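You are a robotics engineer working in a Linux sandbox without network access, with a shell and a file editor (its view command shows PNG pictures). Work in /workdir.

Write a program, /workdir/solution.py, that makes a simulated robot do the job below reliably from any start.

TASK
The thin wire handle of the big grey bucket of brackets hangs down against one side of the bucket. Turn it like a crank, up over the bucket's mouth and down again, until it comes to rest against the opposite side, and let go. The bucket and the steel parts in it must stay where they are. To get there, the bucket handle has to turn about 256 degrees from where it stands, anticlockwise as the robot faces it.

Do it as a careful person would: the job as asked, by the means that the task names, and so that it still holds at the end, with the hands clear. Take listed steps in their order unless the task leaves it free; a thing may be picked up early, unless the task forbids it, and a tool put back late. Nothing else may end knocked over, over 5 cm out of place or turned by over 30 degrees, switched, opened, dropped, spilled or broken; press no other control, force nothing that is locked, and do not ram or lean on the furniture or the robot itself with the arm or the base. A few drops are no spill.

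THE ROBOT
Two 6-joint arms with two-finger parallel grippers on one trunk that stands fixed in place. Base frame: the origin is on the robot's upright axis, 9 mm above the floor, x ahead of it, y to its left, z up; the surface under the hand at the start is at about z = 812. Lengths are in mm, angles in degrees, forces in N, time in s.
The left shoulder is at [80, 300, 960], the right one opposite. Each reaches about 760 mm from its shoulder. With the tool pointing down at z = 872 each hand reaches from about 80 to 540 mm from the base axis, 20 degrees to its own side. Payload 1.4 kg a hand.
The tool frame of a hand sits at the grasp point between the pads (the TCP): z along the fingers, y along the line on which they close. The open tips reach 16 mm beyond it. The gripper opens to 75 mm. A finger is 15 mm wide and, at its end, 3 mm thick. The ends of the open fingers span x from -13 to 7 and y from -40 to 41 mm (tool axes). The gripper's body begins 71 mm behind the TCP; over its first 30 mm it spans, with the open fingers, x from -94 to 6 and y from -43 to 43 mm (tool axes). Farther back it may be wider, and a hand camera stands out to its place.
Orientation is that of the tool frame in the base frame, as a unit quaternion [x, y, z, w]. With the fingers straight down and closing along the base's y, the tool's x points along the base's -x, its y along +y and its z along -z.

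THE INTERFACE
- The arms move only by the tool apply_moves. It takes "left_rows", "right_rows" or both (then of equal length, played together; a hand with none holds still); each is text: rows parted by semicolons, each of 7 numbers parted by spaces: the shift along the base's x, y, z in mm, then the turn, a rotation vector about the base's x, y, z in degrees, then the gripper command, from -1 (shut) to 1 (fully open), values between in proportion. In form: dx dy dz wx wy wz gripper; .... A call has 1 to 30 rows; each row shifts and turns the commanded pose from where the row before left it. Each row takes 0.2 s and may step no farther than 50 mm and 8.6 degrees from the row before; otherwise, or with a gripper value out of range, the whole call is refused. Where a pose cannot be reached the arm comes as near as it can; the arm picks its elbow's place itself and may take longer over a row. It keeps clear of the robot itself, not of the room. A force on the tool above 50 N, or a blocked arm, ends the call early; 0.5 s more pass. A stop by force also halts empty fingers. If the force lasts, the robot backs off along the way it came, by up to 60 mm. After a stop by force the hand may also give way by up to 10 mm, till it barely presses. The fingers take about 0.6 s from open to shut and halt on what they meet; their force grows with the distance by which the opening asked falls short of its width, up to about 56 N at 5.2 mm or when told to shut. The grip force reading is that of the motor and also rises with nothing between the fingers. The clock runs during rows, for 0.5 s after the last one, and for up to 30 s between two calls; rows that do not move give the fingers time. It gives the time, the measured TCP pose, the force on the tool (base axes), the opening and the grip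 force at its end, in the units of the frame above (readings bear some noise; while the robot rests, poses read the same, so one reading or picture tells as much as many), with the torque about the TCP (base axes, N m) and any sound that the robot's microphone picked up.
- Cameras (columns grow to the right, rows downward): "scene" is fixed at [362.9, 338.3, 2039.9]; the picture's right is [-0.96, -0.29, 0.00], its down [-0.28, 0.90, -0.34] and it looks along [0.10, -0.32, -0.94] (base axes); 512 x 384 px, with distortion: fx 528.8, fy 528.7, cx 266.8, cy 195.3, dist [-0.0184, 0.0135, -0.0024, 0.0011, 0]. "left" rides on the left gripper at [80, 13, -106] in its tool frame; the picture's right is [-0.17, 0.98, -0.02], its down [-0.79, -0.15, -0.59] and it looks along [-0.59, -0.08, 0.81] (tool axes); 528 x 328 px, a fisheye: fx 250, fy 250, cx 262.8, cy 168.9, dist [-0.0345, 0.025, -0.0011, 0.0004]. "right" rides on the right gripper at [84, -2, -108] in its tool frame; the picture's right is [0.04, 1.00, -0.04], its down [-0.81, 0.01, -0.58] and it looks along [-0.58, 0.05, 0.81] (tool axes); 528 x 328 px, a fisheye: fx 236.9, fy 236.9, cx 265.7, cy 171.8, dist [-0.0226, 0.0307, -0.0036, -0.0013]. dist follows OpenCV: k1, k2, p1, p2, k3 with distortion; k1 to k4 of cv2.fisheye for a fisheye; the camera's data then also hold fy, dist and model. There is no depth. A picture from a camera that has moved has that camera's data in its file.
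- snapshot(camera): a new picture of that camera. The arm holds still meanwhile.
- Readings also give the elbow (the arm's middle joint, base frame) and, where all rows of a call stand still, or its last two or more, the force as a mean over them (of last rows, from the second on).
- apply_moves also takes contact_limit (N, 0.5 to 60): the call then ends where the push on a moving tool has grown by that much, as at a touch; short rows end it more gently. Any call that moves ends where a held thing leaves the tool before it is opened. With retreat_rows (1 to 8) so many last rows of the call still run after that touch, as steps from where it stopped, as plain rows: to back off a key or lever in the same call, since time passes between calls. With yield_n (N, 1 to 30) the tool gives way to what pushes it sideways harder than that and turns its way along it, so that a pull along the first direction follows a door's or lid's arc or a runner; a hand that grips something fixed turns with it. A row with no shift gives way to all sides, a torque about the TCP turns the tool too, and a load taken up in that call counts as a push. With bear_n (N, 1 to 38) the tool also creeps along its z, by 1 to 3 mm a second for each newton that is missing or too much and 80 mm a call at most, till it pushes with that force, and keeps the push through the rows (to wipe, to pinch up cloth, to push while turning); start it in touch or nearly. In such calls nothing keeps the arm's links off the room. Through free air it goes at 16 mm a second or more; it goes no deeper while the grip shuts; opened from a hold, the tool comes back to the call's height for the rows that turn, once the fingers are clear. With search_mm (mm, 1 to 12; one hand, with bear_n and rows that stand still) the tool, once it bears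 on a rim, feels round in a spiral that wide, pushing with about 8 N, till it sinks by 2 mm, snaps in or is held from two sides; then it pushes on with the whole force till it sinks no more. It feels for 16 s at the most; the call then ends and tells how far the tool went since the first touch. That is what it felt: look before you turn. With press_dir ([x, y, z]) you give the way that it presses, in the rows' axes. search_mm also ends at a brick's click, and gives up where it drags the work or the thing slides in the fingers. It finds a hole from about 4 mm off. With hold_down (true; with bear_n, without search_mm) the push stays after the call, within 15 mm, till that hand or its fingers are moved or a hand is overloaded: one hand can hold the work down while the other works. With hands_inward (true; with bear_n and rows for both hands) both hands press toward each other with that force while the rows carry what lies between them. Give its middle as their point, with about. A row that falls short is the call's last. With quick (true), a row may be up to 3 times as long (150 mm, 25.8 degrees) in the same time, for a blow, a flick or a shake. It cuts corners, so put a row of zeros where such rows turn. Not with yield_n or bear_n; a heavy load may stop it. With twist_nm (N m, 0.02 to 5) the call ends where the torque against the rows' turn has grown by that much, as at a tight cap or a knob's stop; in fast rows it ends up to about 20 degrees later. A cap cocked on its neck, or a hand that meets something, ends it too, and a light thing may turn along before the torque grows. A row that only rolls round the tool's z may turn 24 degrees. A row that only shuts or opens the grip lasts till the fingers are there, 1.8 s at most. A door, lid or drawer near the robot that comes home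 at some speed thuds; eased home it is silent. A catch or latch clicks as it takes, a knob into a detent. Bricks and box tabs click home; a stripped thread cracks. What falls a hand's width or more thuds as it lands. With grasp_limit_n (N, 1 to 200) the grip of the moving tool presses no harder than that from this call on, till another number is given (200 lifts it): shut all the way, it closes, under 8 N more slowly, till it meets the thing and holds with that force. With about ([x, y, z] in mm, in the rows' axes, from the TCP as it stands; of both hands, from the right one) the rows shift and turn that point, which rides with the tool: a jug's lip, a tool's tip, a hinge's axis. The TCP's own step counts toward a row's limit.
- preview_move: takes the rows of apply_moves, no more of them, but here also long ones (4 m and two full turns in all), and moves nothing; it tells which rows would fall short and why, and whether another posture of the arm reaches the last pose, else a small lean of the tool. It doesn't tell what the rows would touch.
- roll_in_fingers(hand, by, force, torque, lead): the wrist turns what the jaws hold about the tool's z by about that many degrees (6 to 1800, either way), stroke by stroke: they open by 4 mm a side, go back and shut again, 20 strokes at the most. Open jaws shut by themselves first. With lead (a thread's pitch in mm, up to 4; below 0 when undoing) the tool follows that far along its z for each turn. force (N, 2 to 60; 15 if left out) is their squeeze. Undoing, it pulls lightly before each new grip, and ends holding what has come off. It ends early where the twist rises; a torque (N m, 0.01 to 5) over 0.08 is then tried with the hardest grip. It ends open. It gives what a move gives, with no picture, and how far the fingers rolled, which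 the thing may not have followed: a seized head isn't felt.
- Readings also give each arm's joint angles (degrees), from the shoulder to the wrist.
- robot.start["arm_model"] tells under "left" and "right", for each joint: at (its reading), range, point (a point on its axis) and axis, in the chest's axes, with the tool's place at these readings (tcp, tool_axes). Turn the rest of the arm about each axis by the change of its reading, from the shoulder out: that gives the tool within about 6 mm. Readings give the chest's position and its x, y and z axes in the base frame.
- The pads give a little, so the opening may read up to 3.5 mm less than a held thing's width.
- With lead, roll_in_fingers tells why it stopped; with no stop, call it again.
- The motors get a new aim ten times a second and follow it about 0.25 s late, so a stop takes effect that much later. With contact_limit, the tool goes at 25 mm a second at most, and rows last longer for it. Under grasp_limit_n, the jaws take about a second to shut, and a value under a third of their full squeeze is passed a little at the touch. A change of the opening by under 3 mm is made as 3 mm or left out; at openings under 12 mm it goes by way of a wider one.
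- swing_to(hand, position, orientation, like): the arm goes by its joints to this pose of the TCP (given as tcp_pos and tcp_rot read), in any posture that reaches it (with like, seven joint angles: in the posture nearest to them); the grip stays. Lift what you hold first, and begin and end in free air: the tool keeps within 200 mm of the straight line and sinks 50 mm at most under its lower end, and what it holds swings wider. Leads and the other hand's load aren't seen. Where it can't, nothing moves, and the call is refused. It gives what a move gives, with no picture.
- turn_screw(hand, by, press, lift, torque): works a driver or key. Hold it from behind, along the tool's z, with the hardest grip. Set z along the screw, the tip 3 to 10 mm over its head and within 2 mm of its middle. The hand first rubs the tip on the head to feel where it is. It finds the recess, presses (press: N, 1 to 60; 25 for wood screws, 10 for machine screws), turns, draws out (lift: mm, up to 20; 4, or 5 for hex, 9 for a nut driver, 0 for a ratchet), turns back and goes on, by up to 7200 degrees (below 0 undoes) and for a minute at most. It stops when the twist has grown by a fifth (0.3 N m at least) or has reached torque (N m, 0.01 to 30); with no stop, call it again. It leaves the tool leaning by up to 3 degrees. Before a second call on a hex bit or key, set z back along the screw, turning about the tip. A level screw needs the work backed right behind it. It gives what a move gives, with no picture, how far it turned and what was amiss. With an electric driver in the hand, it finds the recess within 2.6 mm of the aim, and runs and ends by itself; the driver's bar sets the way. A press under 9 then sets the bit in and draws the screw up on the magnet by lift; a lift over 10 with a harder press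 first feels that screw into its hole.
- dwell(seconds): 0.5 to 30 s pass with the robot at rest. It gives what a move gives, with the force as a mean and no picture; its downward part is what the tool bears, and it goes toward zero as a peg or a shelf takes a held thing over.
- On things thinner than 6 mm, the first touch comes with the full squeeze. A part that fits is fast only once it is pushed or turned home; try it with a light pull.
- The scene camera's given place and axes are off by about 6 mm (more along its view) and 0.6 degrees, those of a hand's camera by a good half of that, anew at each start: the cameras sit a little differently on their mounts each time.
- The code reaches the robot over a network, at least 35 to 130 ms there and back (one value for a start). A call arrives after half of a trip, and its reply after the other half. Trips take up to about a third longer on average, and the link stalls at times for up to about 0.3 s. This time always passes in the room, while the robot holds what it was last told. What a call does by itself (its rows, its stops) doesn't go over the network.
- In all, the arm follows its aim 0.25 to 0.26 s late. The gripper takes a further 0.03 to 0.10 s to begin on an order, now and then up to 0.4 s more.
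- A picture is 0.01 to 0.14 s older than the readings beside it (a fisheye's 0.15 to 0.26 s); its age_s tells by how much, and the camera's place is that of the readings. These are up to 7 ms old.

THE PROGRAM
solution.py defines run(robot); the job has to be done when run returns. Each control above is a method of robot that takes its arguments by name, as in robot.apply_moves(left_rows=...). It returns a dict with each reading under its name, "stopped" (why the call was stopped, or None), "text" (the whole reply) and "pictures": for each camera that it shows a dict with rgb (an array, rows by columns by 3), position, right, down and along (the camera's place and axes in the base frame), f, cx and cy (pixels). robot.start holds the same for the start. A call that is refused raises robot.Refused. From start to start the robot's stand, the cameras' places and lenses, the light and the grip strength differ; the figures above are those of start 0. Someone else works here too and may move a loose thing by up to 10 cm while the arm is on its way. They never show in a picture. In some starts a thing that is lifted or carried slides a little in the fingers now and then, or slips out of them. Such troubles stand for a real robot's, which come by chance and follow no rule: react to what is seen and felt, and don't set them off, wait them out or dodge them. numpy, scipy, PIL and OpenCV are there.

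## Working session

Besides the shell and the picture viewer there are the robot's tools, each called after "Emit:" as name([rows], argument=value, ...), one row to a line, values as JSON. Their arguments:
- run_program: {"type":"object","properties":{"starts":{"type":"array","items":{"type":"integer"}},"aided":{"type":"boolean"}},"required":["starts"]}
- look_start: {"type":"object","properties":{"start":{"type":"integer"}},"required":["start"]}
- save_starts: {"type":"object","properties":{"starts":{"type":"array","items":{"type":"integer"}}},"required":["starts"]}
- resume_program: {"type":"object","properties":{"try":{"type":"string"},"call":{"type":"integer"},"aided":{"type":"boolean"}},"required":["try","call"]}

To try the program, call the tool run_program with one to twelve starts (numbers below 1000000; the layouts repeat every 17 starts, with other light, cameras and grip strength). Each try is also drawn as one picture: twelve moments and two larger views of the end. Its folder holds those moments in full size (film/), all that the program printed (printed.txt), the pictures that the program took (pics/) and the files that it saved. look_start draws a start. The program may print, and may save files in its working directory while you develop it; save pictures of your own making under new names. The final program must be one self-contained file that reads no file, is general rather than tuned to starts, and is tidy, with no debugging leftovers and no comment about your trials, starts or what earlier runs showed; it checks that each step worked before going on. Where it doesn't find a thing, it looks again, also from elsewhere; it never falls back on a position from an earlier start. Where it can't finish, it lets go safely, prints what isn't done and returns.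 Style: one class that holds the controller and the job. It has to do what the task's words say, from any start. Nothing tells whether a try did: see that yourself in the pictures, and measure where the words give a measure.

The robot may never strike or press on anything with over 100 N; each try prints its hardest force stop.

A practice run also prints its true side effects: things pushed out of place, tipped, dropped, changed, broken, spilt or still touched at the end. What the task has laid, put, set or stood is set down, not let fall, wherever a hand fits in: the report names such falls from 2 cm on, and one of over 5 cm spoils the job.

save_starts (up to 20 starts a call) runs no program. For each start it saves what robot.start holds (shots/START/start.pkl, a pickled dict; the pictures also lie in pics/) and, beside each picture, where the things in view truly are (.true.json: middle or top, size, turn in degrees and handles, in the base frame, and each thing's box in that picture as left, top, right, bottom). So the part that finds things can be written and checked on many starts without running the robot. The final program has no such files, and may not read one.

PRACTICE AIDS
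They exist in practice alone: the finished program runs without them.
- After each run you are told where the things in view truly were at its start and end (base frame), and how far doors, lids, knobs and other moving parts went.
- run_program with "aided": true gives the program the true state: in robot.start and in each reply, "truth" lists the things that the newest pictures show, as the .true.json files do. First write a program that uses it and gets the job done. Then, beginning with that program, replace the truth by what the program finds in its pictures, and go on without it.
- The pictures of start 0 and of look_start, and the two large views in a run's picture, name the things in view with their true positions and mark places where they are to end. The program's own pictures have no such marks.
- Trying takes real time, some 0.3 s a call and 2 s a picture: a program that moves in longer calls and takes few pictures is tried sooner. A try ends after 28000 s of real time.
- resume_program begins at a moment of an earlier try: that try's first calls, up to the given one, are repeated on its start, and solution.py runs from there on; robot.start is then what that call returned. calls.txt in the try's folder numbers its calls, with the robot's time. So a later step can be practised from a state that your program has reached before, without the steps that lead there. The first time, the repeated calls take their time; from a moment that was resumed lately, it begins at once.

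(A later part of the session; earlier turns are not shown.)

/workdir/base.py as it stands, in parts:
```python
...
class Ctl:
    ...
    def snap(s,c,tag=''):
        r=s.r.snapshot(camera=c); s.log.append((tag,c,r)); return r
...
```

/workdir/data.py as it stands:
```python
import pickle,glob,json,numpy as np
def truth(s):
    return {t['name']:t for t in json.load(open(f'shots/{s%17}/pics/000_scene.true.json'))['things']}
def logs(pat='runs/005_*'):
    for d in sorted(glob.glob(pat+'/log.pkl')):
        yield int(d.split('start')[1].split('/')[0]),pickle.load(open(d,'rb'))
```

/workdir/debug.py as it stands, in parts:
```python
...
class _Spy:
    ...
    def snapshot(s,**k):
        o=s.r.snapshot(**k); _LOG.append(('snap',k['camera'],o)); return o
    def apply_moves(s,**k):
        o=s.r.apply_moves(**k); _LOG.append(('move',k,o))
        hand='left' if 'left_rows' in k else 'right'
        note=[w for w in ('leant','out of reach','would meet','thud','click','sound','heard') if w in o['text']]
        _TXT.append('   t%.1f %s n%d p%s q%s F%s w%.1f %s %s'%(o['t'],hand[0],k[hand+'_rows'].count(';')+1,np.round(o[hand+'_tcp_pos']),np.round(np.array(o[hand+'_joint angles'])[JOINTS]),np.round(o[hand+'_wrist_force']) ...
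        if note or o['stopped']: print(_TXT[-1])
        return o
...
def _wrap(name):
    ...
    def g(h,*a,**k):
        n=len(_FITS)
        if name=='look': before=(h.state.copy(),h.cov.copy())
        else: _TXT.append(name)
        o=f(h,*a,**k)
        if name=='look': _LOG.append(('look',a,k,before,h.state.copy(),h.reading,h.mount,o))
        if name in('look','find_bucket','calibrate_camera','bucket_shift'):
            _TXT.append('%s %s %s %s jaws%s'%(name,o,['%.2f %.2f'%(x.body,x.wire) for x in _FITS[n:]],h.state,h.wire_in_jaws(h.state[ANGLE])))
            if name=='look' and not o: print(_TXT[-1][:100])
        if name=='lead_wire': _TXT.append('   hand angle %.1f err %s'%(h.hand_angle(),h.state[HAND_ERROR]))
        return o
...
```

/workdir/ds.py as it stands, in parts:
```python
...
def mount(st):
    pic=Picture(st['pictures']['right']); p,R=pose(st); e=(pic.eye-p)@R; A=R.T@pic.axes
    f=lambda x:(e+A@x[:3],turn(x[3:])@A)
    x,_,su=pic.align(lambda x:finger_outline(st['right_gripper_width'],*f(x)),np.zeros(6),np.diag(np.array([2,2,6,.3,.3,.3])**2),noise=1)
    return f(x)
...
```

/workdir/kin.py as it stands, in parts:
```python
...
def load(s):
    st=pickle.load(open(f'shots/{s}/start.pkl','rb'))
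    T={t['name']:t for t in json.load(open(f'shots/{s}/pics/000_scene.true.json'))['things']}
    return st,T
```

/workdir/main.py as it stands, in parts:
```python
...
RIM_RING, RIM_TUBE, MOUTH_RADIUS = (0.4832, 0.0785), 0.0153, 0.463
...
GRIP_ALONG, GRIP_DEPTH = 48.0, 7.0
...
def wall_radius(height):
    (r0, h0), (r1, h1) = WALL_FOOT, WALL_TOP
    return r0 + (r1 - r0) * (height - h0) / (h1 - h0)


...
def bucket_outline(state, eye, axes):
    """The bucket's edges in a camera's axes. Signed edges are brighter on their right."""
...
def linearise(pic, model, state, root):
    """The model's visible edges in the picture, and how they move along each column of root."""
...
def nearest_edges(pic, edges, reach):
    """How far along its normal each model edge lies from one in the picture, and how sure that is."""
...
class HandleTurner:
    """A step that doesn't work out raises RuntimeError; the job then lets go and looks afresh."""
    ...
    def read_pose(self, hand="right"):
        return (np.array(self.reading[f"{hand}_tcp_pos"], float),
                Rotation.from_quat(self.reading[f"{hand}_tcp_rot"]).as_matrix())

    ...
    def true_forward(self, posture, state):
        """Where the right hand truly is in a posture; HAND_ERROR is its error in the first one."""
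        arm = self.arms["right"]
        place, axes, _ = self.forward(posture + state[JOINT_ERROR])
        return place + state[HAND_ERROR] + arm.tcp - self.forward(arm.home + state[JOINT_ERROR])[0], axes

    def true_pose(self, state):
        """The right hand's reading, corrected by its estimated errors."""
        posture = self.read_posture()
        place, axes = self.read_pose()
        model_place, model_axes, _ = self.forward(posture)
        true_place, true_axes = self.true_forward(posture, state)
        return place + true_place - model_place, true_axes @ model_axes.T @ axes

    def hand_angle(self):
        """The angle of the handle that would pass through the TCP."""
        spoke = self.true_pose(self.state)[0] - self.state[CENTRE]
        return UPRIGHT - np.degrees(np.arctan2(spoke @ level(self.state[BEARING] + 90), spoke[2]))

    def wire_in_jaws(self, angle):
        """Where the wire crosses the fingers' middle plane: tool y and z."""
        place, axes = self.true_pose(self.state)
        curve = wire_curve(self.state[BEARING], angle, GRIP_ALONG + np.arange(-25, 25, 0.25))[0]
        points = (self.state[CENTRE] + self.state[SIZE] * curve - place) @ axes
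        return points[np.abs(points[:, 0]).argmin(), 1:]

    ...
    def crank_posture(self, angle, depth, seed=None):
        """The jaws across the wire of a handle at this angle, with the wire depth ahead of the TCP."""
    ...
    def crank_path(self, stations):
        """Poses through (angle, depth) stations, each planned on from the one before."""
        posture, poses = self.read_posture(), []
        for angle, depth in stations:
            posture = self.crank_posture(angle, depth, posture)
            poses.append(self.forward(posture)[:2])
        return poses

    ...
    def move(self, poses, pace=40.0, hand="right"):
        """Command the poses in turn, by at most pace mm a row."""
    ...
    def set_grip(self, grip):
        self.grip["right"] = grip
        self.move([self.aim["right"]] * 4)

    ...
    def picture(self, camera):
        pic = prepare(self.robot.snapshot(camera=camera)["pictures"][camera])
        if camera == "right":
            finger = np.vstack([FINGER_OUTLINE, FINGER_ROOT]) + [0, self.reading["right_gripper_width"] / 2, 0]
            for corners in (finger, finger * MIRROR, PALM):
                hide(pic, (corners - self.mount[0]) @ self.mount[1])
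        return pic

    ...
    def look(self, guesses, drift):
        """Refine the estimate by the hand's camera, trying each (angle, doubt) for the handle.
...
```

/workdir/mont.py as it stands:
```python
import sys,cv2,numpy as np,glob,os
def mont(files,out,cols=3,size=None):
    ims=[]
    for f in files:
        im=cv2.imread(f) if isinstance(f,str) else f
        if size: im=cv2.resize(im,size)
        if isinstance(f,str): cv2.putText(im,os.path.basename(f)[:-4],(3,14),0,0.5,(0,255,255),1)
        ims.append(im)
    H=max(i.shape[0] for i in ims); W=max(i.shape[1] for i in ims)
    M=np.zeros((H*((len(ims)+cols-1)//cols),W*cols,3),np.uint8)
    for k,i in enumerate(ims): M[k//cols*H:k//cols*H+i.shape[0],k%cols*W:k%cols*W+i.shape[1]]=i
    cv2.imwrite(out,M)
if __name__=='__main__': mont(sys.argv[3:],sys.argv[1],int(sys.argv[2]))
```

View /workdir/runs/008_start215/film.png

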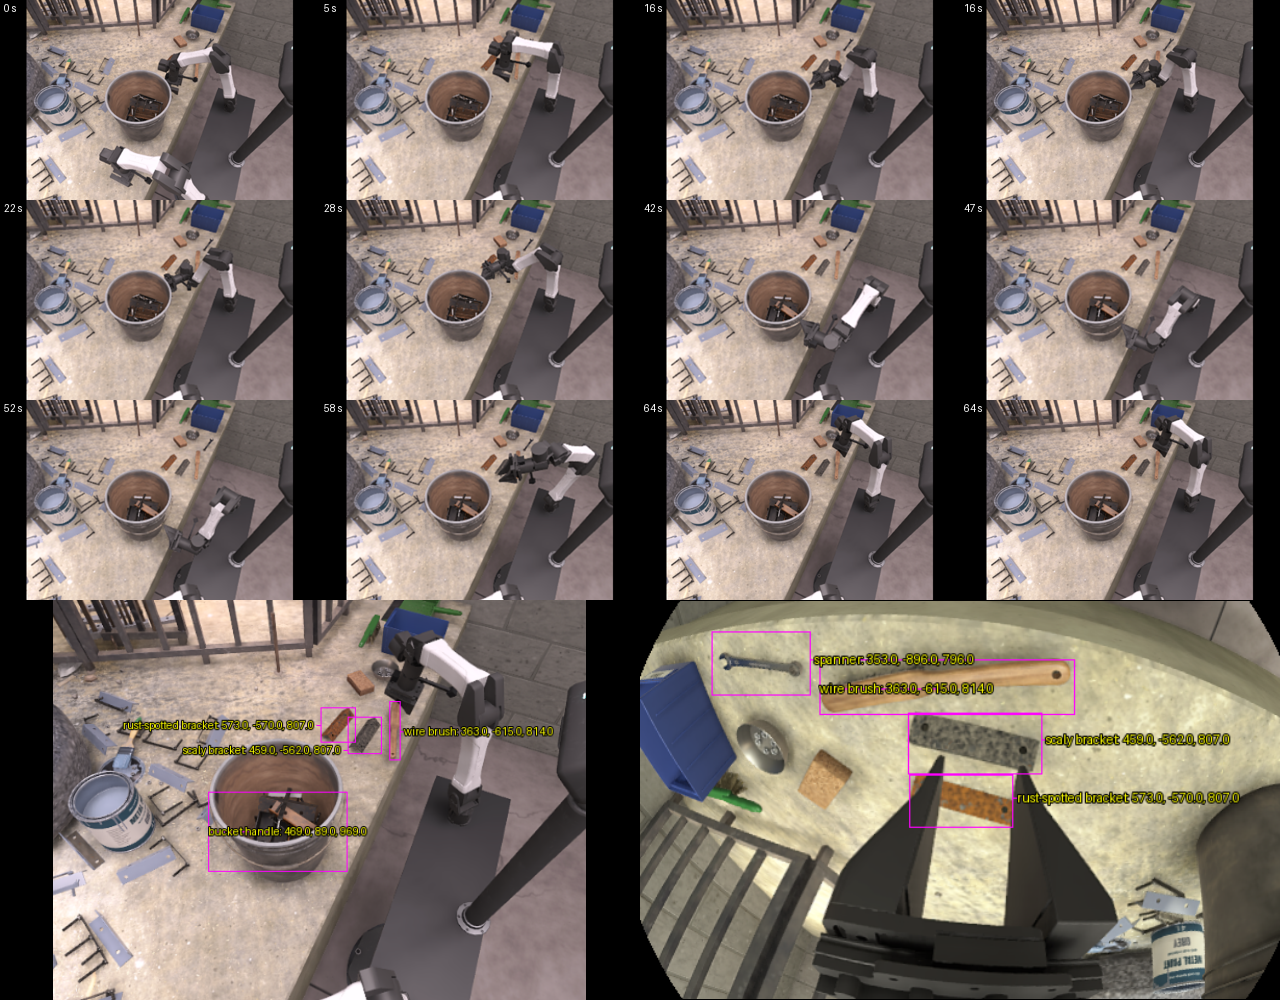

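```bash
cd /workdir && export OMP_NUM_THREADS=1 OPENBLAS_NUM_THREADS=1 && cat > t16.py <<'E'
import main as m, numpy as np, pickle
from data import *
np.set_printoptions(precision=0,suppress=True,linewidth=190)
class R: pass
def clear(h,posture,opening):
    place,axes=h.true_forward(posture,h.state); c,D=h.state[:3],h.state[3]
    F=np.vstack([m.FINGER_OUTLINE,m.FINGER_ROOT])+[0,opening/2,0]
    F=np.vstack([np.linspace(a,b,8) for a in F for b in F]); F=np.vstack([F,F*m.MIRROR,np.vstack([np.linspace(a,b,8) for a in m.PALM for b in m.PALM])])
    P=(place+F@axes.T-c)/D; r=np.hypot(P[:,0],P[:,1]); z=P[:,2]
    d=[np.where(z<0.0785,r-m.wall_radius(z),9),np.hypot(r-m.RIM_RING[0],z-m.RIM_RING[1])-m.RIM_TUBE]+[np.hypot(r-a,z-b)-m.RIB_TUBE for a,b in m.RIB_RINGS]
    return np.min(d)*D
if __name__=='__main__':
  for s in (2,11):
    r=R(); r.start=pickle.load(open(f'shots/{s}/start.pkl','rb')); h=m.HandleTurner(r); T=truth(s); t=T['bucket handle']
    h.state[:5]=np.r_[t['pivot'],T['bucket']['size'][0],np.degrees(np.arctan2(t['axis'][1],t['axis'][0]))%360]
    A=[-38,-30,-20,-10,0,10,20,30,45,60,90,120,135,150,160,170,180,190,200,210,218]; print(s,'   ',np.array(A,float))
    for along in(40,48,56):
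      m.GRIP_ALONG=along
      for depth in (7,0,-8):
        q=None; o=[]
        for a in A: q=h.crank_posture(a,depth,q); o.append(clear(h,q,8))
        print(along,'%3d'%depth,np.array(o)+0.0, 'ajar',round(clear(h,h.crank_posture(-38,depth),34)),round(clear(h,q,34)),round(clear(h,q,22)))
E
python t16.py
```

```text
2     [-38. -30. -20. -10.   0.  10.  20.  30.  45.  60.  90. 120. 135. 150. 160. 170. 180. 190. 200. 210. 218.]
40   7 [ 7. 11. 11. 11. 12.  3.  4. 17. 39. 57. 76. 57. 39. 17.  4.  3. 12. 11. 11. 11.  7.] ajar 7 7 7
40   0 [ 1.  4.  5.  5.  6. -3. -1. 15. 37. 56. 76. 56. 37. 15. -1. -3.  6.  5.  5.  4.  1.] ajar 0 0 0
40  -8 [-7. -3. -1.  1. -1. -4. -2. 13. 35. 54. 76. 54. 35. 13. -2. -4. -1.  1. -1. -3. -7.] ajar -8 -8 -8
48   7 [ 5. 10. 11. 13. 13.  4.  9. 25. 50. 72. 97. 72. 50. 25.  9.  4. 13. 13. 11. 10.  5.] ajar 5 5 5
48   0 [-2.  4.  4.  8.  7. -3.  5. 23. 49. 71. 97. 71. 49. 23.  5. -3.  7.  8.  4.  4. -2.] ajar -2 -2 -2
48  -8 [-9. -4. -2.  3.  0. -4.  3. 21. 47. 69. 97. 69. 47. 21.  3. -4.  0.  3. -2. -4. -9.] ajar -10 -9 -9
56   7 [  2.   9.  12.  16.  15.   5.  13.  32.  60.  86. 117.  86.  60.  32.  13.   5.  15.  16.  12.   9.   2.] ajar 1 1 2
56   0 [ -4.   3.   7.  11.   8.  -1.  10.  30.  59.  84. 117.  84.  59.  30.  10.  -1.   8.  11.   7.   3.  -4.] ajar -5 -5 -5
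56  -8 [-11.  -4.   2.   5.   2.  -2.   8.  28.  57.  83. 116.  83.  57.  28.   8.  -2.   2.   5.   2.  -4. -11.] ajar -12 -12 -12
11     [-38. -30. -20. -10.   0.  10.  20.  30.  45.  60.  90. 120. 135. 150. 160. 170. 180. 190. 200. 210. 218.]
40   7 [10. 14. 14. 14. 15.  5.  6. 21. 45. 66. 87. 66. 45. 21.  6.  5. 15. 14. 14. 14. 10.] ajar 9 10 10
40   0 [ 3.  7.  7.  8.  8. -1.  1. 19. 43. 64. 87. 64. 43. 19.  1. -1.  8.  8.  7.  7.  3.] ajar 2 3 3
40  -8 [-5. -1.  1.  3.  2. -5. -1. 17. 41. 63. 87. 63. 41. 17. -1. -5.  1.  3.  1. -1. -5.] ajar -5 -5 -5
48   7 [  7.  13.  14.  17.  16.   6.  11.  30.  58.  83. 111.  83.  58.  30.  11.   5.  16.  17.  13.  13.   7.] ajar 7 7 7
48   0 [  0.   7.   7.  11.  10.  -1.   7.  28.  57.  82. 111.  82.  57.  28.   7.  -1.  10.  11.   7.   7.   0.] ajar 0 0 0
48  -8 [ -7.  -1.   0.   6.   3.  -5.   5.  26.  55.  80. 111.  80.  55.  26.   5.  -5.   3.   6.   0.  -1.  -7.] ajar -7 -8 -7
56   7 [  4.  12.  15.  19.  18.   7.  16.  38.  70.  98. 133.  98.  70.  38.  16.   7.  18.  19.  15.  12.   4.] ajar 3 3 4
56   0 [ -2.   6.  10.  15.  12.   1.  13.  36.  68.  97. 133.  97.  68.  36.  13.   1.  12.  15.  10.   6.  -2.] ajar -3 -3 -3
56  -8 [ -9.  -1.   5.   9.   5.  -3.  11.  34.  66.  95. 133.  95.  66.  34.  11.  -3.   5.   9.   5.  -1.  -9.] ajar -11 -11 -10
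```

```bash
cd /workdir && cat > exp1.py <<'E'

def _truth(h):
    T={}
    for cam in ('scene',):
        o=h.robot.snapshot(camera=cam); tr=o['truth']; tr=tr['things'] if isinstance(tr,dict) else tr
        for t in tr: T.setdefault(t['name'],[]).append(t)
    t=T['bucket handle'][0]; a=t['axis']
    return 'piv%s brg%.1f az%.2f now%.0f zmax%s'%(np.array(t['pivot']),np.degrees(np.arctan2(a[1],a[0]))%360,a[2],t['now'],max(x['centre'][2] for k,v in T.items() if 'bucket' not in k for x in v))
def _crank(h):
    for a in np.arange(-38,150,8.):
        h.move(h.crank_path([(a+4,GRIP_DEPTH),(a+8,GRIP_DEPTH)]),12.0)
        p,ax=h.read_pose()
        print(a+8,'F',np.round(h.reading['right_wrist_force']),'T',np.array(h.reading['right_ft_torque']),'lag',np.round((p-h.aim['right'][0])@ax),_truth(h))
    raise SystemExit
HandleTurner.crank=_crank
E
cat main.py debug.py exp1.py > solution.py; python - <<'E'
import pickle
L=pickle.load(open('/workdir/runs/005_start102/log.pkl','rb')); print(type(L[0]['truth']), str(L[0]['truth'])[:300])
E
```

```text
<class 'list'> [{'name': 'bucket handle', 'centre': [627.0, -43.0, 994.0], 'handles': [[638.0, -65.0, 975.0]], 'moves': 'turns', 'axis': [-0.89, -0.46, 0.0], 'pivot': [567.0, 74.0, 1096.0], 'now': -38.0, 'shut_open': [-38.0, 218.0]}, {'name': 'bare bracket', 'centre': [548.0, 133.0, 829.0], 'size': [168.0, 58.0, 3
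```

Emit:
run_program(starts=[215], aided=true)

```text
start 215: the program ran to its end; ended at 76 s after 79 calls; force stops 0; side effects: bucket bail is still touched; picture: runs/009_start215/film.png
truly, at the start (base frame, mm): bucket handle middle [574.0, -139.0, 969.0], turned to -38.0 degrees (shut -38.0, open 218.0); wide bolt strap middle [533.0, -86.0, 970.0], turned -11.0 degrees; narrow bolt strap middle [525.0, -90.0, 961.0], turned 172.0 degrees; rusty bracket middle [481.0, -34.0, 928.0], turned 103.0 degrees; narrow bolt strap middle [455.0, -37.0, 1001.0], turned 12.0 degrees; scaly bracket middle [459.0, -562.0, 807.0], turned -96.0 degrees; bare bracket middle [516.0, -57.0, 972.0], turned 8.0 degrees; wide bolt strap middle [481.0, 17.0, 986.0], turned 11.0 degrees; bucket middle [523.0, -23.0, 946.0], turned 43.0 degrees; bare bracket middle [529.0, -22.0, 928.0], turned 102.0 degrees; rusty bracket middle [484.0, 7.0, 972.0], turned 11.0 degrees; wide bolt strap middle [526.0, -15.0, 975.0], turned 103.0 degrees; rust-spotted bracket middle [573.0, -570.0, 807.0], turned -99.0 degrees; bare bracket middle [576.0, -8.0, 928.0], turned 104.0 degrees; wire brush middle [363.0, -615.0, 814.0], turned -75.0 degrees; wide bolt strap middle [768.0, -104.0, 798.0], turned -114.0 degrees
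truly, at the end (base frame, mm): bucket handle middle [465.0, 113.0, 1134.0], turned to 155.9 degrees (shut -38.0, open 218.0); narrow bolt strap middle [453.0, -38.0, 1002.0], turned 11.0 degrees; wide bolt strap middle [481.0, 17.0, 986.0], turned 10.0 degrees; rusty bracket middle [483.0, 7.0, 972.0], turned 10.0 degrees; wide bolt strap middle [524.0, -16.0, 975.0], turned 102.0 degrees; bare bracket middle [515.0, -58.0, 972.0], turned 7.0 degrees; rusty bracket middle [480.0, -34.0, 928.0], turned 102.0 degrees; bucket middle [522.0, -23.0, 946.0], turned 43.0 degrees; narrow bolt strap middle [523.0, -91.0, 960.0], turned 171.0 degrees; wide bolt strap middle [531.0, -87.0, 969.0], turned -12.0 degrees; bare bracket middle [575.0, -9.0, 928.0], turned 103.0 degrees
truly, parts that move: bucket handle turns from -38 (shut) to 218 (open) degrees: -38 at the start, -38 to 155.9 on the way, 155.9 at the end
  0.  -0.4] lag [ -4. -11.   2.] piv[ 523.  -23. 1068.] brg203.5 az0.00 now-19 zmax1001.0
-6.0 F [-1.  1. -4.] T [-0.   0.1 -0.4] lag [ -4. -12.   2.] piv[ 523.  -23. 1068.] brg203.5 az0.00 now-11 zmax1001.0
2.0 F [ 0.  2. -3.] T [ 0.   0.1 -0.2] lag [ -4. -15.   2.] piv[ 523.  -23. 1068.] brg203.5 az0.00 now-4 zmax1001.0
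10.0 F [ 2.  1. -4.] T [ 0.1  0.2 -0.1] lag [ -4. -15.   2.] piv[ 523.  -23. 1068.] brg203.5 az0.00 now4 zmax1001.0
18.0 F [ 0. -1. -3.] T [ 0.1  0.1 -0.1] lag [ -4. -15.   1.] piv[ 523.  -23. 1068.] brg203.5 az0.00 now12 zmax1001.0
26.0 F [ 2. -0. -1.] T [0.1 0.2 0. ] lag [ -4. -12.   1.] piv[ 523.  -23. 1068.] brg203.5 az0.00 now21 zmax1001.0
34.0 F [ 4. -2.  0.] T [0.1 0.2 0.2] lag [-3. -8.  0.] piv[ 523.  -23. 1068.] brg203.5 az0.00 now31 zmax1001.0
42.0 F [ 2. -2. -3.] T [0.  0.3 0.3] lag [-2. -5.  1.] piv[ 523.  -23. 1068.] brg203.0 az0.00 now40 zmax1001.0
50.0 F [ 4. -2.  3.] T [0.  0.2 0.3] lag [-3. -2.  2.] piv[ 523.  -23. 1068.] brg203.0 az0.00 now49 zmax1001.0
58.0 F [ 4. -1. -0.] T [-0.   0.5  0.2] lag [-2. -3.  2.] piv[ 523.  -23. 1068.] brg203.0 az0.00 now57 zmax1001.0
66.0 F [ 2. -1. -1.] T [-0.1  0.4  0.2] lag [-2. -2.  3.] piv[ 523.  -23. 1068.] brg203.0 az0.00 now66 zmax1001.0
74.0 F [ 4. -1.  0.] T [-0.1  0.4  0.2] lag [-2. -2.  3.] piv[ 523.  -23. 1068.] brg203.0 az0.00 now74 zmax1001.0
82.0 F [ 1. -0. -4.] T [ 0.2 -0.1  0.1] lag [-2. -1.  3.] piv[ 523.  -23. 1068.] brg203.0 az0.00 now82 zmax1001.0
90.0 F [ 4. -0.  1.] T [-0.1  0.1  0.2] lag [-3.  1.  4.] piv[ 522.  -23. 1068.] brg203.0 az0.00 now90 zmax1001.0
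98.0 F [ 1. -4. -5.] T [-0.   0.   0.3] lag [-3.  2.  4.] piv[ 522.  -23. 1068.] brg203.0 az0.00 now99 zmax1002.0
106.0 F [ 2. -4. -5.] T [-0.  -0.2  0.5] lag [-4.  1.  3.] piv[ 522.  -23. 1068.] brg203.0 az0.00 now106 zmax1002.0
114.0 F [ 0. -4. -7.] T [ 0.1 -0.4  0.5] lag [-5.  0.  3.] piv[ 522.  -23. 1068.] brg203.0 az0.00 now114 zmax1002.0
122.0 F [ 3. -2.  1.] T [-0.1 -0.1  0.6] lag [-5.  1.  2.] piv[ 522.  -23. 1068.] brg203.0 az0.00 now122 zmax1002.0
130.0 F [ 6. -1.  1.] T [-0.2  0.   0.7] lag [-6.  2.  1.] piv[ 522.  -23. 1068.] brg203.0 az0.00 now131 zmax1002.0
138.0 F [ 3. -0.  2.] T [-0.2  0.   0.7] lag [-6.  1.  1.] piv[ 522.  -23. 1068.] brg203.0 az0.00 now139 zmax1002.0
146.0 F [ 3. -3.  1.] T [-0.2  0.1  0.7] lag [-6.  1.  1.] piv[ 522.  -23. 1068.] brg203.0 az0.00 now147 zmax1002.0
154.0 F [ 2. -2.  3.] T [-0.3  0.1  0.8] lag [-6.  2.  1.] piv[ 522.  -23. 1068.] brg203.0 az0.00 now156 zmax1002.0
```

```bash
cd /workdir && python - <<'E'
s=open('exp1.py').read()
s=s[:s.index('def _crank')]+'''
def _crank(h):
    light=h.state[3]>320
    if light:
        h.reading=h.robot.apply_moves(right_rows='; '.join(['0 0 0 0 0 0 -1']*5),grasp_limit_n=1)
    else: h.set_grip(-0.78)
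    dep=lambda a: np.interp(abs(a-90),[45,65],[-8,GRIP_DEPTH])
    out=[]
    for a in np.arange(-38,205,16.):
        h.move(h.crank_path([(b,dep(b)) for b in a+np.array([4,8,12,16])]),12.0)
        p,ax=h.read_pose(); before=h.wire_in_jaws(h.hand_angle()); ha=h.hand_angle()
        ok=h.look([(ha,2.0)],1.5)
        out.append(' '.join(map(str,(a+16,'d%.0f'%dep(a+16),'w',h.reading['right_gripper_width'],h.reading['right_grip_force'],'lag',np.round((p-h.aim['right'][0])@ax),'pred%.1f'%before[1],ok,'%.2f %.2f'%(_FITS[-1].body,_FITS[-1].wire),h.wire_in_jaws(h.state[5]),'a%.0f %.0f'%(ha,h.state[5]),_truth(h)))))
    open('exp.txt','w').write('\\n'.join(out)+'\\n')
    raise SystemExit
HandleTurner.crank=_crank
'''
open('exp2.py','w').write(s)
E
sed -i "s/if name=='look' and not o: print(_TXT\[-1\]\[:100\])/if name=='look' and not o: print(_TXT[-1][:40])/" debug.py; cat main.py debug.py exp2.py > solution.py
```

```text
(no output)
```

Emit:
run_program(starts=[215,206], aided=true)

```text
start 215: the program ran to its end; ended at 64 s after 66 calls; force stops 0; side effects: strap n was pushed out of place; strap w was pushed out of place; strap n was pushed out of place; bucket bail is still touched; picture: runs/010_start215/film.png
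truly, at the start (base frame, mm): bucket handle middle [574.0, -139.0, 969.0], turned to -38.0 degrees (shut -38.0, open 218.0); wide bolt strap middle [533.0, -86.0, 970.0], turned -11.0 degrees; narrow bolt strap middle [525.0, -90.0, 961.0], turned 172.0 degrees; rusty bracket middle [481.0, -34.0, 928.0], turned 103.0 degrees; narrow bolt strap middle [455.0, -37.0, 1001.0], turned 12.0 degrees; scaly bracket middle [459.0, -562.0, 807.0], turned -96.0 degrees; bare bracket middle [516.0, -57.0, 972.0], turned 8.0 degrees; wide bolt strap middle [481.0, 17.0, 986.0], turned 11.0 degrees; bucket middle [523.0, -23.0, 946.0], turned 43.0 degrees; bare bracket middle [529.0, -22.0, 928.0], turned 102.0 degrees; rusty bracket middle [484.0, 7.0, 972.0], turned 11.0 degrees; wide bolt strap middle [526.0, -15.0, 975.0], turned 103.0 degrees; rust-spotted bracket middle [573.0, -570.0, 807.0], turned -99.0 degrees; bare bracket middle [576.0, -8.0, 928.0], turned 104.0 degrees; wire brush middle [363.0, -615.0, 814.0], turned -75.0 degrees; wide bolt strap middle [768.0, -104.0, 798.0], turned -114.0 degrees
truly, at the end (base frame, mm): bucket handle middle [481.0, 102.0, 972.0], turned to 216.6 degrees (shut -38.0, open 218.0); wide bolt strap middle [491.0, 13.0, 982.0], turned 3.0 degrees; rusty bracket middle [493.0, 4.0, 972.0], turned 4.0 degrees; rusty bracket middle [491.0, -29.0, 928.0], turned 104.0 degrees; bare bracket middle [522.0, -37.0, 972.0], turned 4.0 degrees; wide bolt strap middle [537.0, -21.0, 964.0], turned 100.0 degrees; bucket middle [532.0, -18.0, 946.0], turned 43.0 degrees; bare bracket middle [538.0, -18.0, 928.0], turned 101.0 degrees; narrow bolt strap middle [447.0, -85.0, 860.0], turned -47.0 degrees; narrow bolt strap middle [538.0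, -85.0, 931.0], turned 164.0 degrees; bare bracket middle [583.0, -3.0, 928.0], turned 100.0 degrees; wide bolt strap middle [768.0, -104.0, 798.0], turned -114.0 degrees
truly, parts that move: bucket handle turns from -38 (shut) to 218 (open) degrees: -38 at the start, -38 to 216.6 on the way, 216.6 at the end
look False ['0.70 0.50'] [ 530.9  -22.9

start 206: the program ran to its end; ended at 59 s after 65 calls; force stops 0; side effects: bucket bail is still touched; picture: runs/010_start206/film.png
truly, at the start (base frame, mm): bucket handle middle [667.0, -96.0, 865.0], turned to -38.0 degrees (shut -38.0, open 218.0); narrow bolt strap middle [551.0, -20.0, 893.0], turned 20.0 degrees; wide bolt strap middle [568.0, 30.0, 880.0], turned 19.0 degrees; wide bolt strap middle [625.0, -54.0, 865.0], turned -5.0 degrees; scaly bracket middle [616.0, -477.0, 722.0], turned -79.0 degrees; rusty bracket middle [571.0, 21.0, 868.0], turned 19.0 degrees; narrow bolt strap middle [618.0, -59.0, 857.0], turned 179.0 degrees; wire brush middle [527.0, -537.0, 727.0], turned -90.0 degrees; rusty bracket middle [574.0, -15.0, 829.0], turned 111.0 degrees; bare bracket middle [607.0, -31.0, 868.0], turned 16.0 degrees; bare bracket middle [560.0, -24.0, 759.0], turned -69.0 degrees; rusty bracket middle [595.0, 34.0, 794.0], turned 22.0 degrees; bare bracket middle [589.0, 49.0, 724.0], turned -161.0 degrees; wide bolt strap middle [610.0, 6.0, 870.0], turned 110.0 degrees; bucket middle [609.0, 0.0, 845.0], turned 51.0 degrees; bare bracket middle [614.0, 1.0, 829.0], turned 110.0 degrees
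truly, at the end (base frame, mm): bucket handle middle [551.0, 97.0, 866.0], turned to 217.5 degrees (shut -38.0, open 218.0); wide bolt strap middle [568.0, 30.0, 880.0], turned 19.0 degrees; rusty bracket middle [571.0, 21.0, 868.0], turned 19.0 degrees; narrow bolt strap middle [552.0, -21.0, 894.0], turned 20.0 degrees; rusty bracket middle [574.0, -15.0, 829.0], turned 111.0 degrees; wide bolt strap middle [610.0, 6.0, 870.0], turned 111.0 degrees; rusty bracket middle [595.0, 34.0, 794.0], turned 22.0 degrees; bucket middle [609.0, 0.0, 845.0], turned 51.0 degrees; bare bracket middle [607.0, -31.0, 868.0], turned 16.0 degrees; bare bracket middle [614.0, 1.0, 829.0], turned 110.0 degrees; bare bracket middle [560.0, -24.0, 759.0], turned -69.0 degrees; narrow bolt strap middle [618.0, -59.0, 857.0], turned 178.0 degrees; bare bracket middle [616.0, -4.0, 794.0], turned 19.0 degrees; bare bracket middle [598.0, -3.0, 759.0], turned -71.0 degrees; wide bolt strap middle [625.0, -54.0, 865.0], turned -5.0 degrees; bare bracket middle [654.0, 19.0, 829.0], turned 112.0 degrees
truly, parts that move: bucket handle turns from -38 (shut) to 218 (open) degrees: -38 at the start, -38 to 217.5 on the way, 217.5 at the end
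look False ['0.67 0.48'] [610.8   2.9 95
```

```bash
cd /workdir && cat runs/010_start215/exp.txt runs/010_start206/exp.txt
```

```text
-22.0 d7 w 5.0 5.2 lag [ -3. -11.   1.] pred9.2 False 0.70 0.50 [2.4 9.2] a-26 -26 piv[ 523.  -22. 1068.] brg203.5 az0.00 now-26 zmax1001.0
-6.0 d7 w 5.0 5.0 lag [ -2. -11.   0.] pred8.8 True 0.83 0.60 [1.5 9. ] a-10 -10 piv[ 523.  -22. 1068.] brg203.5 az0.00 now-10 zmax1001.0
10.0 d7 w 5.0 5.1 lag [ -3. -10.  -0.] pred8.5 True 0.69 0.60 [1.7 8.6] a6 6 piv[ 523.  -22. 1068.] brg203.5 az0.00 now6 zmax1001.0
26.0 d6 w 5.0 5.2 lag [-3. -8. -2.] pred8.3 True 0.61 0.65 [1.4 8.9] a22 23 piv[ 523.  -22. 1068.] brg203.5 az0.00 now23 zmax1001.0
42.0 d-6 w 4.8 5.1 lag [ -3.   2. -10.] pred5.7 True 0.71 0.85 [0.7 7.2] a42 43 piv[ 525.  -21. 1068.] brg204.3 az0.00 now44 zmax1001.0
58.0 d-8 w 5.0 5.5 lag [ -3.   4. -10.] pred3.6 True 0.59 0.75 [-0.3  5.2] a59 59 piv[ 527.  -20. 1068.] brg204.3 az0.00 now60 zmax1001.0
74.0 d-8 w 5.0 4.9 lag [ -2.   3. -11.] pred4.3 True 0.72 0.65 [0.1 4.8] a75 75 piv[ 527.  -20. 1068.] brg204.3 az0.00 now76 zmax1001.0
90.0 d-8 w 5.0 3.4 lag [ -1.   0. -12.] pred5.1 True 0.58 0.65 [-0.2  4.8] a90 90 piv[ 527.  -20. 1068.] brg204.3 az0.00 now92 zmax1002.0
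106.0 d-8 w 5.0 4.6 lag [ -0.  -3. -12.] pred4.4 True 0.60 0.65 [-1.5  7.3] a105 105 piv[ 527.  -20. 1068.] brg204.3 az0.00 now107 zmax1002.0
122.0 d-8 w 5.1 5.8 lag [ -1.  -5. -11.] pred3.6 True 0.73 0.55 [0.3 5.2] a120 121 piv[ 531.  -18. 1068.] brg203.5 az0.00 now120 zmax982.0
138.0 d-6 w 5.4 5.1 lag [ -2.  -6. -10.] pred5.1 True 0.73 0.60 [0.6 6. ] a136 136 piv[ 532.  -17. 1068.] brg203.0 az0.00 now135 zmax982.0
154.0 d6 w 5.0 2.0 lag [-3. -1. -1.] pred8.3 True 0.81 0.90 [-0.4  7.8] a154 153 piv[ 532.  -18. 1068.] brg203.0 az0.00 now153 zmax982.0
170.0 d7 w 5.0 2.2 lag [-4. -2. -1.] pred8.6 True 0.78 0.80 [-0.8  7.5] a169 169 piv[ 532.  -18. 1068.] brg203.0 az0.00 now169 zmax982.0
186.0 d7 w 5.0 1.9 lag [-3. -4.  0.] pred7.0 True 0.83 0.80 [-1.   7.2] a184 184 piv[ 532.  -18. 1068.] brg203.0 az0.00 now184 zmax982.0
202.0 d7 w 5.0 1.6 lag [-4. -4. -0.] pred7.5 True 0.85 0.90 [-1.7  6.6] a200 200 piv[ 532.  -18. 1068.] brg203.0 az0.00 now200 zmax982.0
218.0 d7 w 5.0 2.1 lag [-5. -4. -0.] pred7.5 True 0.82 0.90 [-1.7  6.7] a215 216 piv[ 532.  -18. 1068.] brg203.0 az0.00 now217 zmax982.0
-22.0 d7 w 9.0 0.3 lag [  1. -12.  -0.] pred9.6 True 0.70 0.74 [-0.4  9.5] a-27 -29 piv[609.   0. 952.] brg211.2 az0.00 now-29 zmax893.0
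-6.0 d7 w 9.0 0.3 lag [  1. -12.   0.] pred8.4 True 0.82 0.92 [-0.6  9.1] a-11 -12 piv[609.   0. 952.] brg211.2 az0.00 now-12 zmax893.0
10.0 d7 w 9.0 0.6 lag [  4. -12.  -1.] pred7.1 True 0.69 0.92 [-0.7  9. ] a5 4 piv[609.   0. 952.] brg211.2 az0.00 now4 zmax893.0
26.0 d6 w 9.0 0.7 lag [  2. -10.  -2.] pred7.0 True 0.60 0.84 [-0.7  7.6] a21 21 piv[609.   0. 952.] brg211.2 az0.00 now20 zmax893.0
42.0 d-6 w 8.9 0.3 lag [ 3. -9. -1.] pred-6.7 False 0.67 0.48 [ 0.4 -6.7] a38 38 piv[609.   0. 952.] brg211.2 az0.00 now37 zmax893.0
58.0 d-8 w 8.9 0.7 lag [-0. -5.  1.] pred-9.6 True 0.64 0.71 [-0.5 -8.8] a56 56 piv[609.   0. 952.] brg211.2 az0.00 now55 zmax893.0
74.0 d-8 w 8.9 0.3 lag [ 1. -3.  3.] pred-11.2 True 0.82 0.73 [ -0.4 -10.6] a73 72 piv[609.   0. 952.] brg211.2 az0.00 now72 zmax893.0
90.0 d-8 w 8.9 0.1 lag [ 1. -0.  3.] pred-11.5 True 0.66 0.78 [ -0.9 -10.7] a90 90 piv[609.   0. 952.] brg211.2 az0.00 now90 zmax893.0
106.0 d-8 w 8.9 0.1 lag [-4. -1. -3.] pred-3.3 True 0.63 0.55 [-1.6 -3.2] a105 105 piv[609.   0. 952.] brg211.2 az0.00 now107 zmax893.0
122.0 d-8 w 8.9 0.1 lag [-4.  0. -1.] pred-5.2 True 0.73 0.65 [ 1.  -5.1] a122 122 piv[609.   0. 952.] brg211.2 az0.00 now123 zmax893.0
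138.0 d-6 w 8.9 0.0 lag [-1. -2. -1.] pred-4.5 True 0.78 0.85 [ 1.3 -5.3] a137 138 piv[609.   0. 952.] brg211.2 az0.00 now138 zmax893.0
154.0 d6 w 9.0 0.2 lag [-1. -2.  0.] pred6.6 True 0.76 0.97 [1.4 6.3] a153 154 piv[609.   0. 952.] brg211.2 az0.00 now154 zmax893.0
170.0 d7 w 9.0 0.4 lag [-2. -1.  0.] pred7.4 True 0.90 0.91 [1.3 6.6] a169 170 piv[609.   0. 952.] brg211.2 az0.00 now170 zmax894.0
186.0 d7 w 9.0 0.6 lag [-1. -1.  1.] pred6.2 True 0.87 0.93 [1.1 6. ] a185 186 piv[609.   0. 952.] brg211.2 az0.00 now186 zmax894.0
202.0 d7 w 9.0 0.5 lag [-1. -3. -1.] pred7.1 True 0.87 0.82 [1.  8.8] a200 201 piv[609.   0. 952.] brg211.2 az0.00 now201 zmax894.0
218.0 d7 w 9.0 0.2 lag [-1. -3. -1.] pred5.9 True 0.85 0.86 [1.  6.9] a216 217 piv[609.   0. 952.] brg211.2 az0.00 now218 zmax894.0
```

```bash
cd /workdir && export OMP_NUM_THREADS=1 OPENBLAS_NUM_THREADS=1 && cat > rep.py <<'E'
import main as m, numpy as np, pickle, sys, cv2, glob
from mont import mont
np.set_printoptions(precision=1,suppress=True,linewidth=190)
class R:
    Refused=KeyError
    def snapshot(s,camera): return s.next
def looks(d):
    L=pickle.load(open(d+'/log.pkl','rb')); r=R(); r.start=L[0][1]; h=m.HandleTurner(r)
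    for e in L:
        if e[0]=='snap': snap=e[2]
        if e[0]=='look':
            _,a,k,before,after,h.reading,h.mount,ok=e; r.next=snap; h.state,h.cov=before[0].copy(),before[1].copy()
            yield h,a,k,after,ok,snap['pictures']['right']['rgb']
def over(h,rgb,st,k=1.25):
    pic=h.picture('right'); im=cv2.resize(np.ascontiguousarray(rgb[...,::-1]),None,fx=k,fy=k)
    def model(st):
        place,axes=h.true_pose(st); return m.bucket_outline(st,place+axes@h.mount[0],axes@h.mount[1])
    e=m.linearise(pic,model,st,np.eye(len(st))[:,:1]); off,tr=m.nearest_edges(pic,e,3)
    for p,g in zip(e.pixels,(tr>.4)&(abs(off)<1.6)): cv2.circle(im,tuple(int(v) for v in np.round((p+.5)*k-.5)),1,(0,255,0) if g else (0,0,255),-1)
    return im
if __name__=='__main__':
    ims=[over(h,rgb,after) for i,(h,a,k,after,ok,rgb) in enumerate(looks(sys.argv[1])) if str(i) in sys.argv[2:]]
    mont(ims,'m.png',2)
E
python rep.py runs/010_start206 3 6 8 12 16 19
```

```text
(no output)
```

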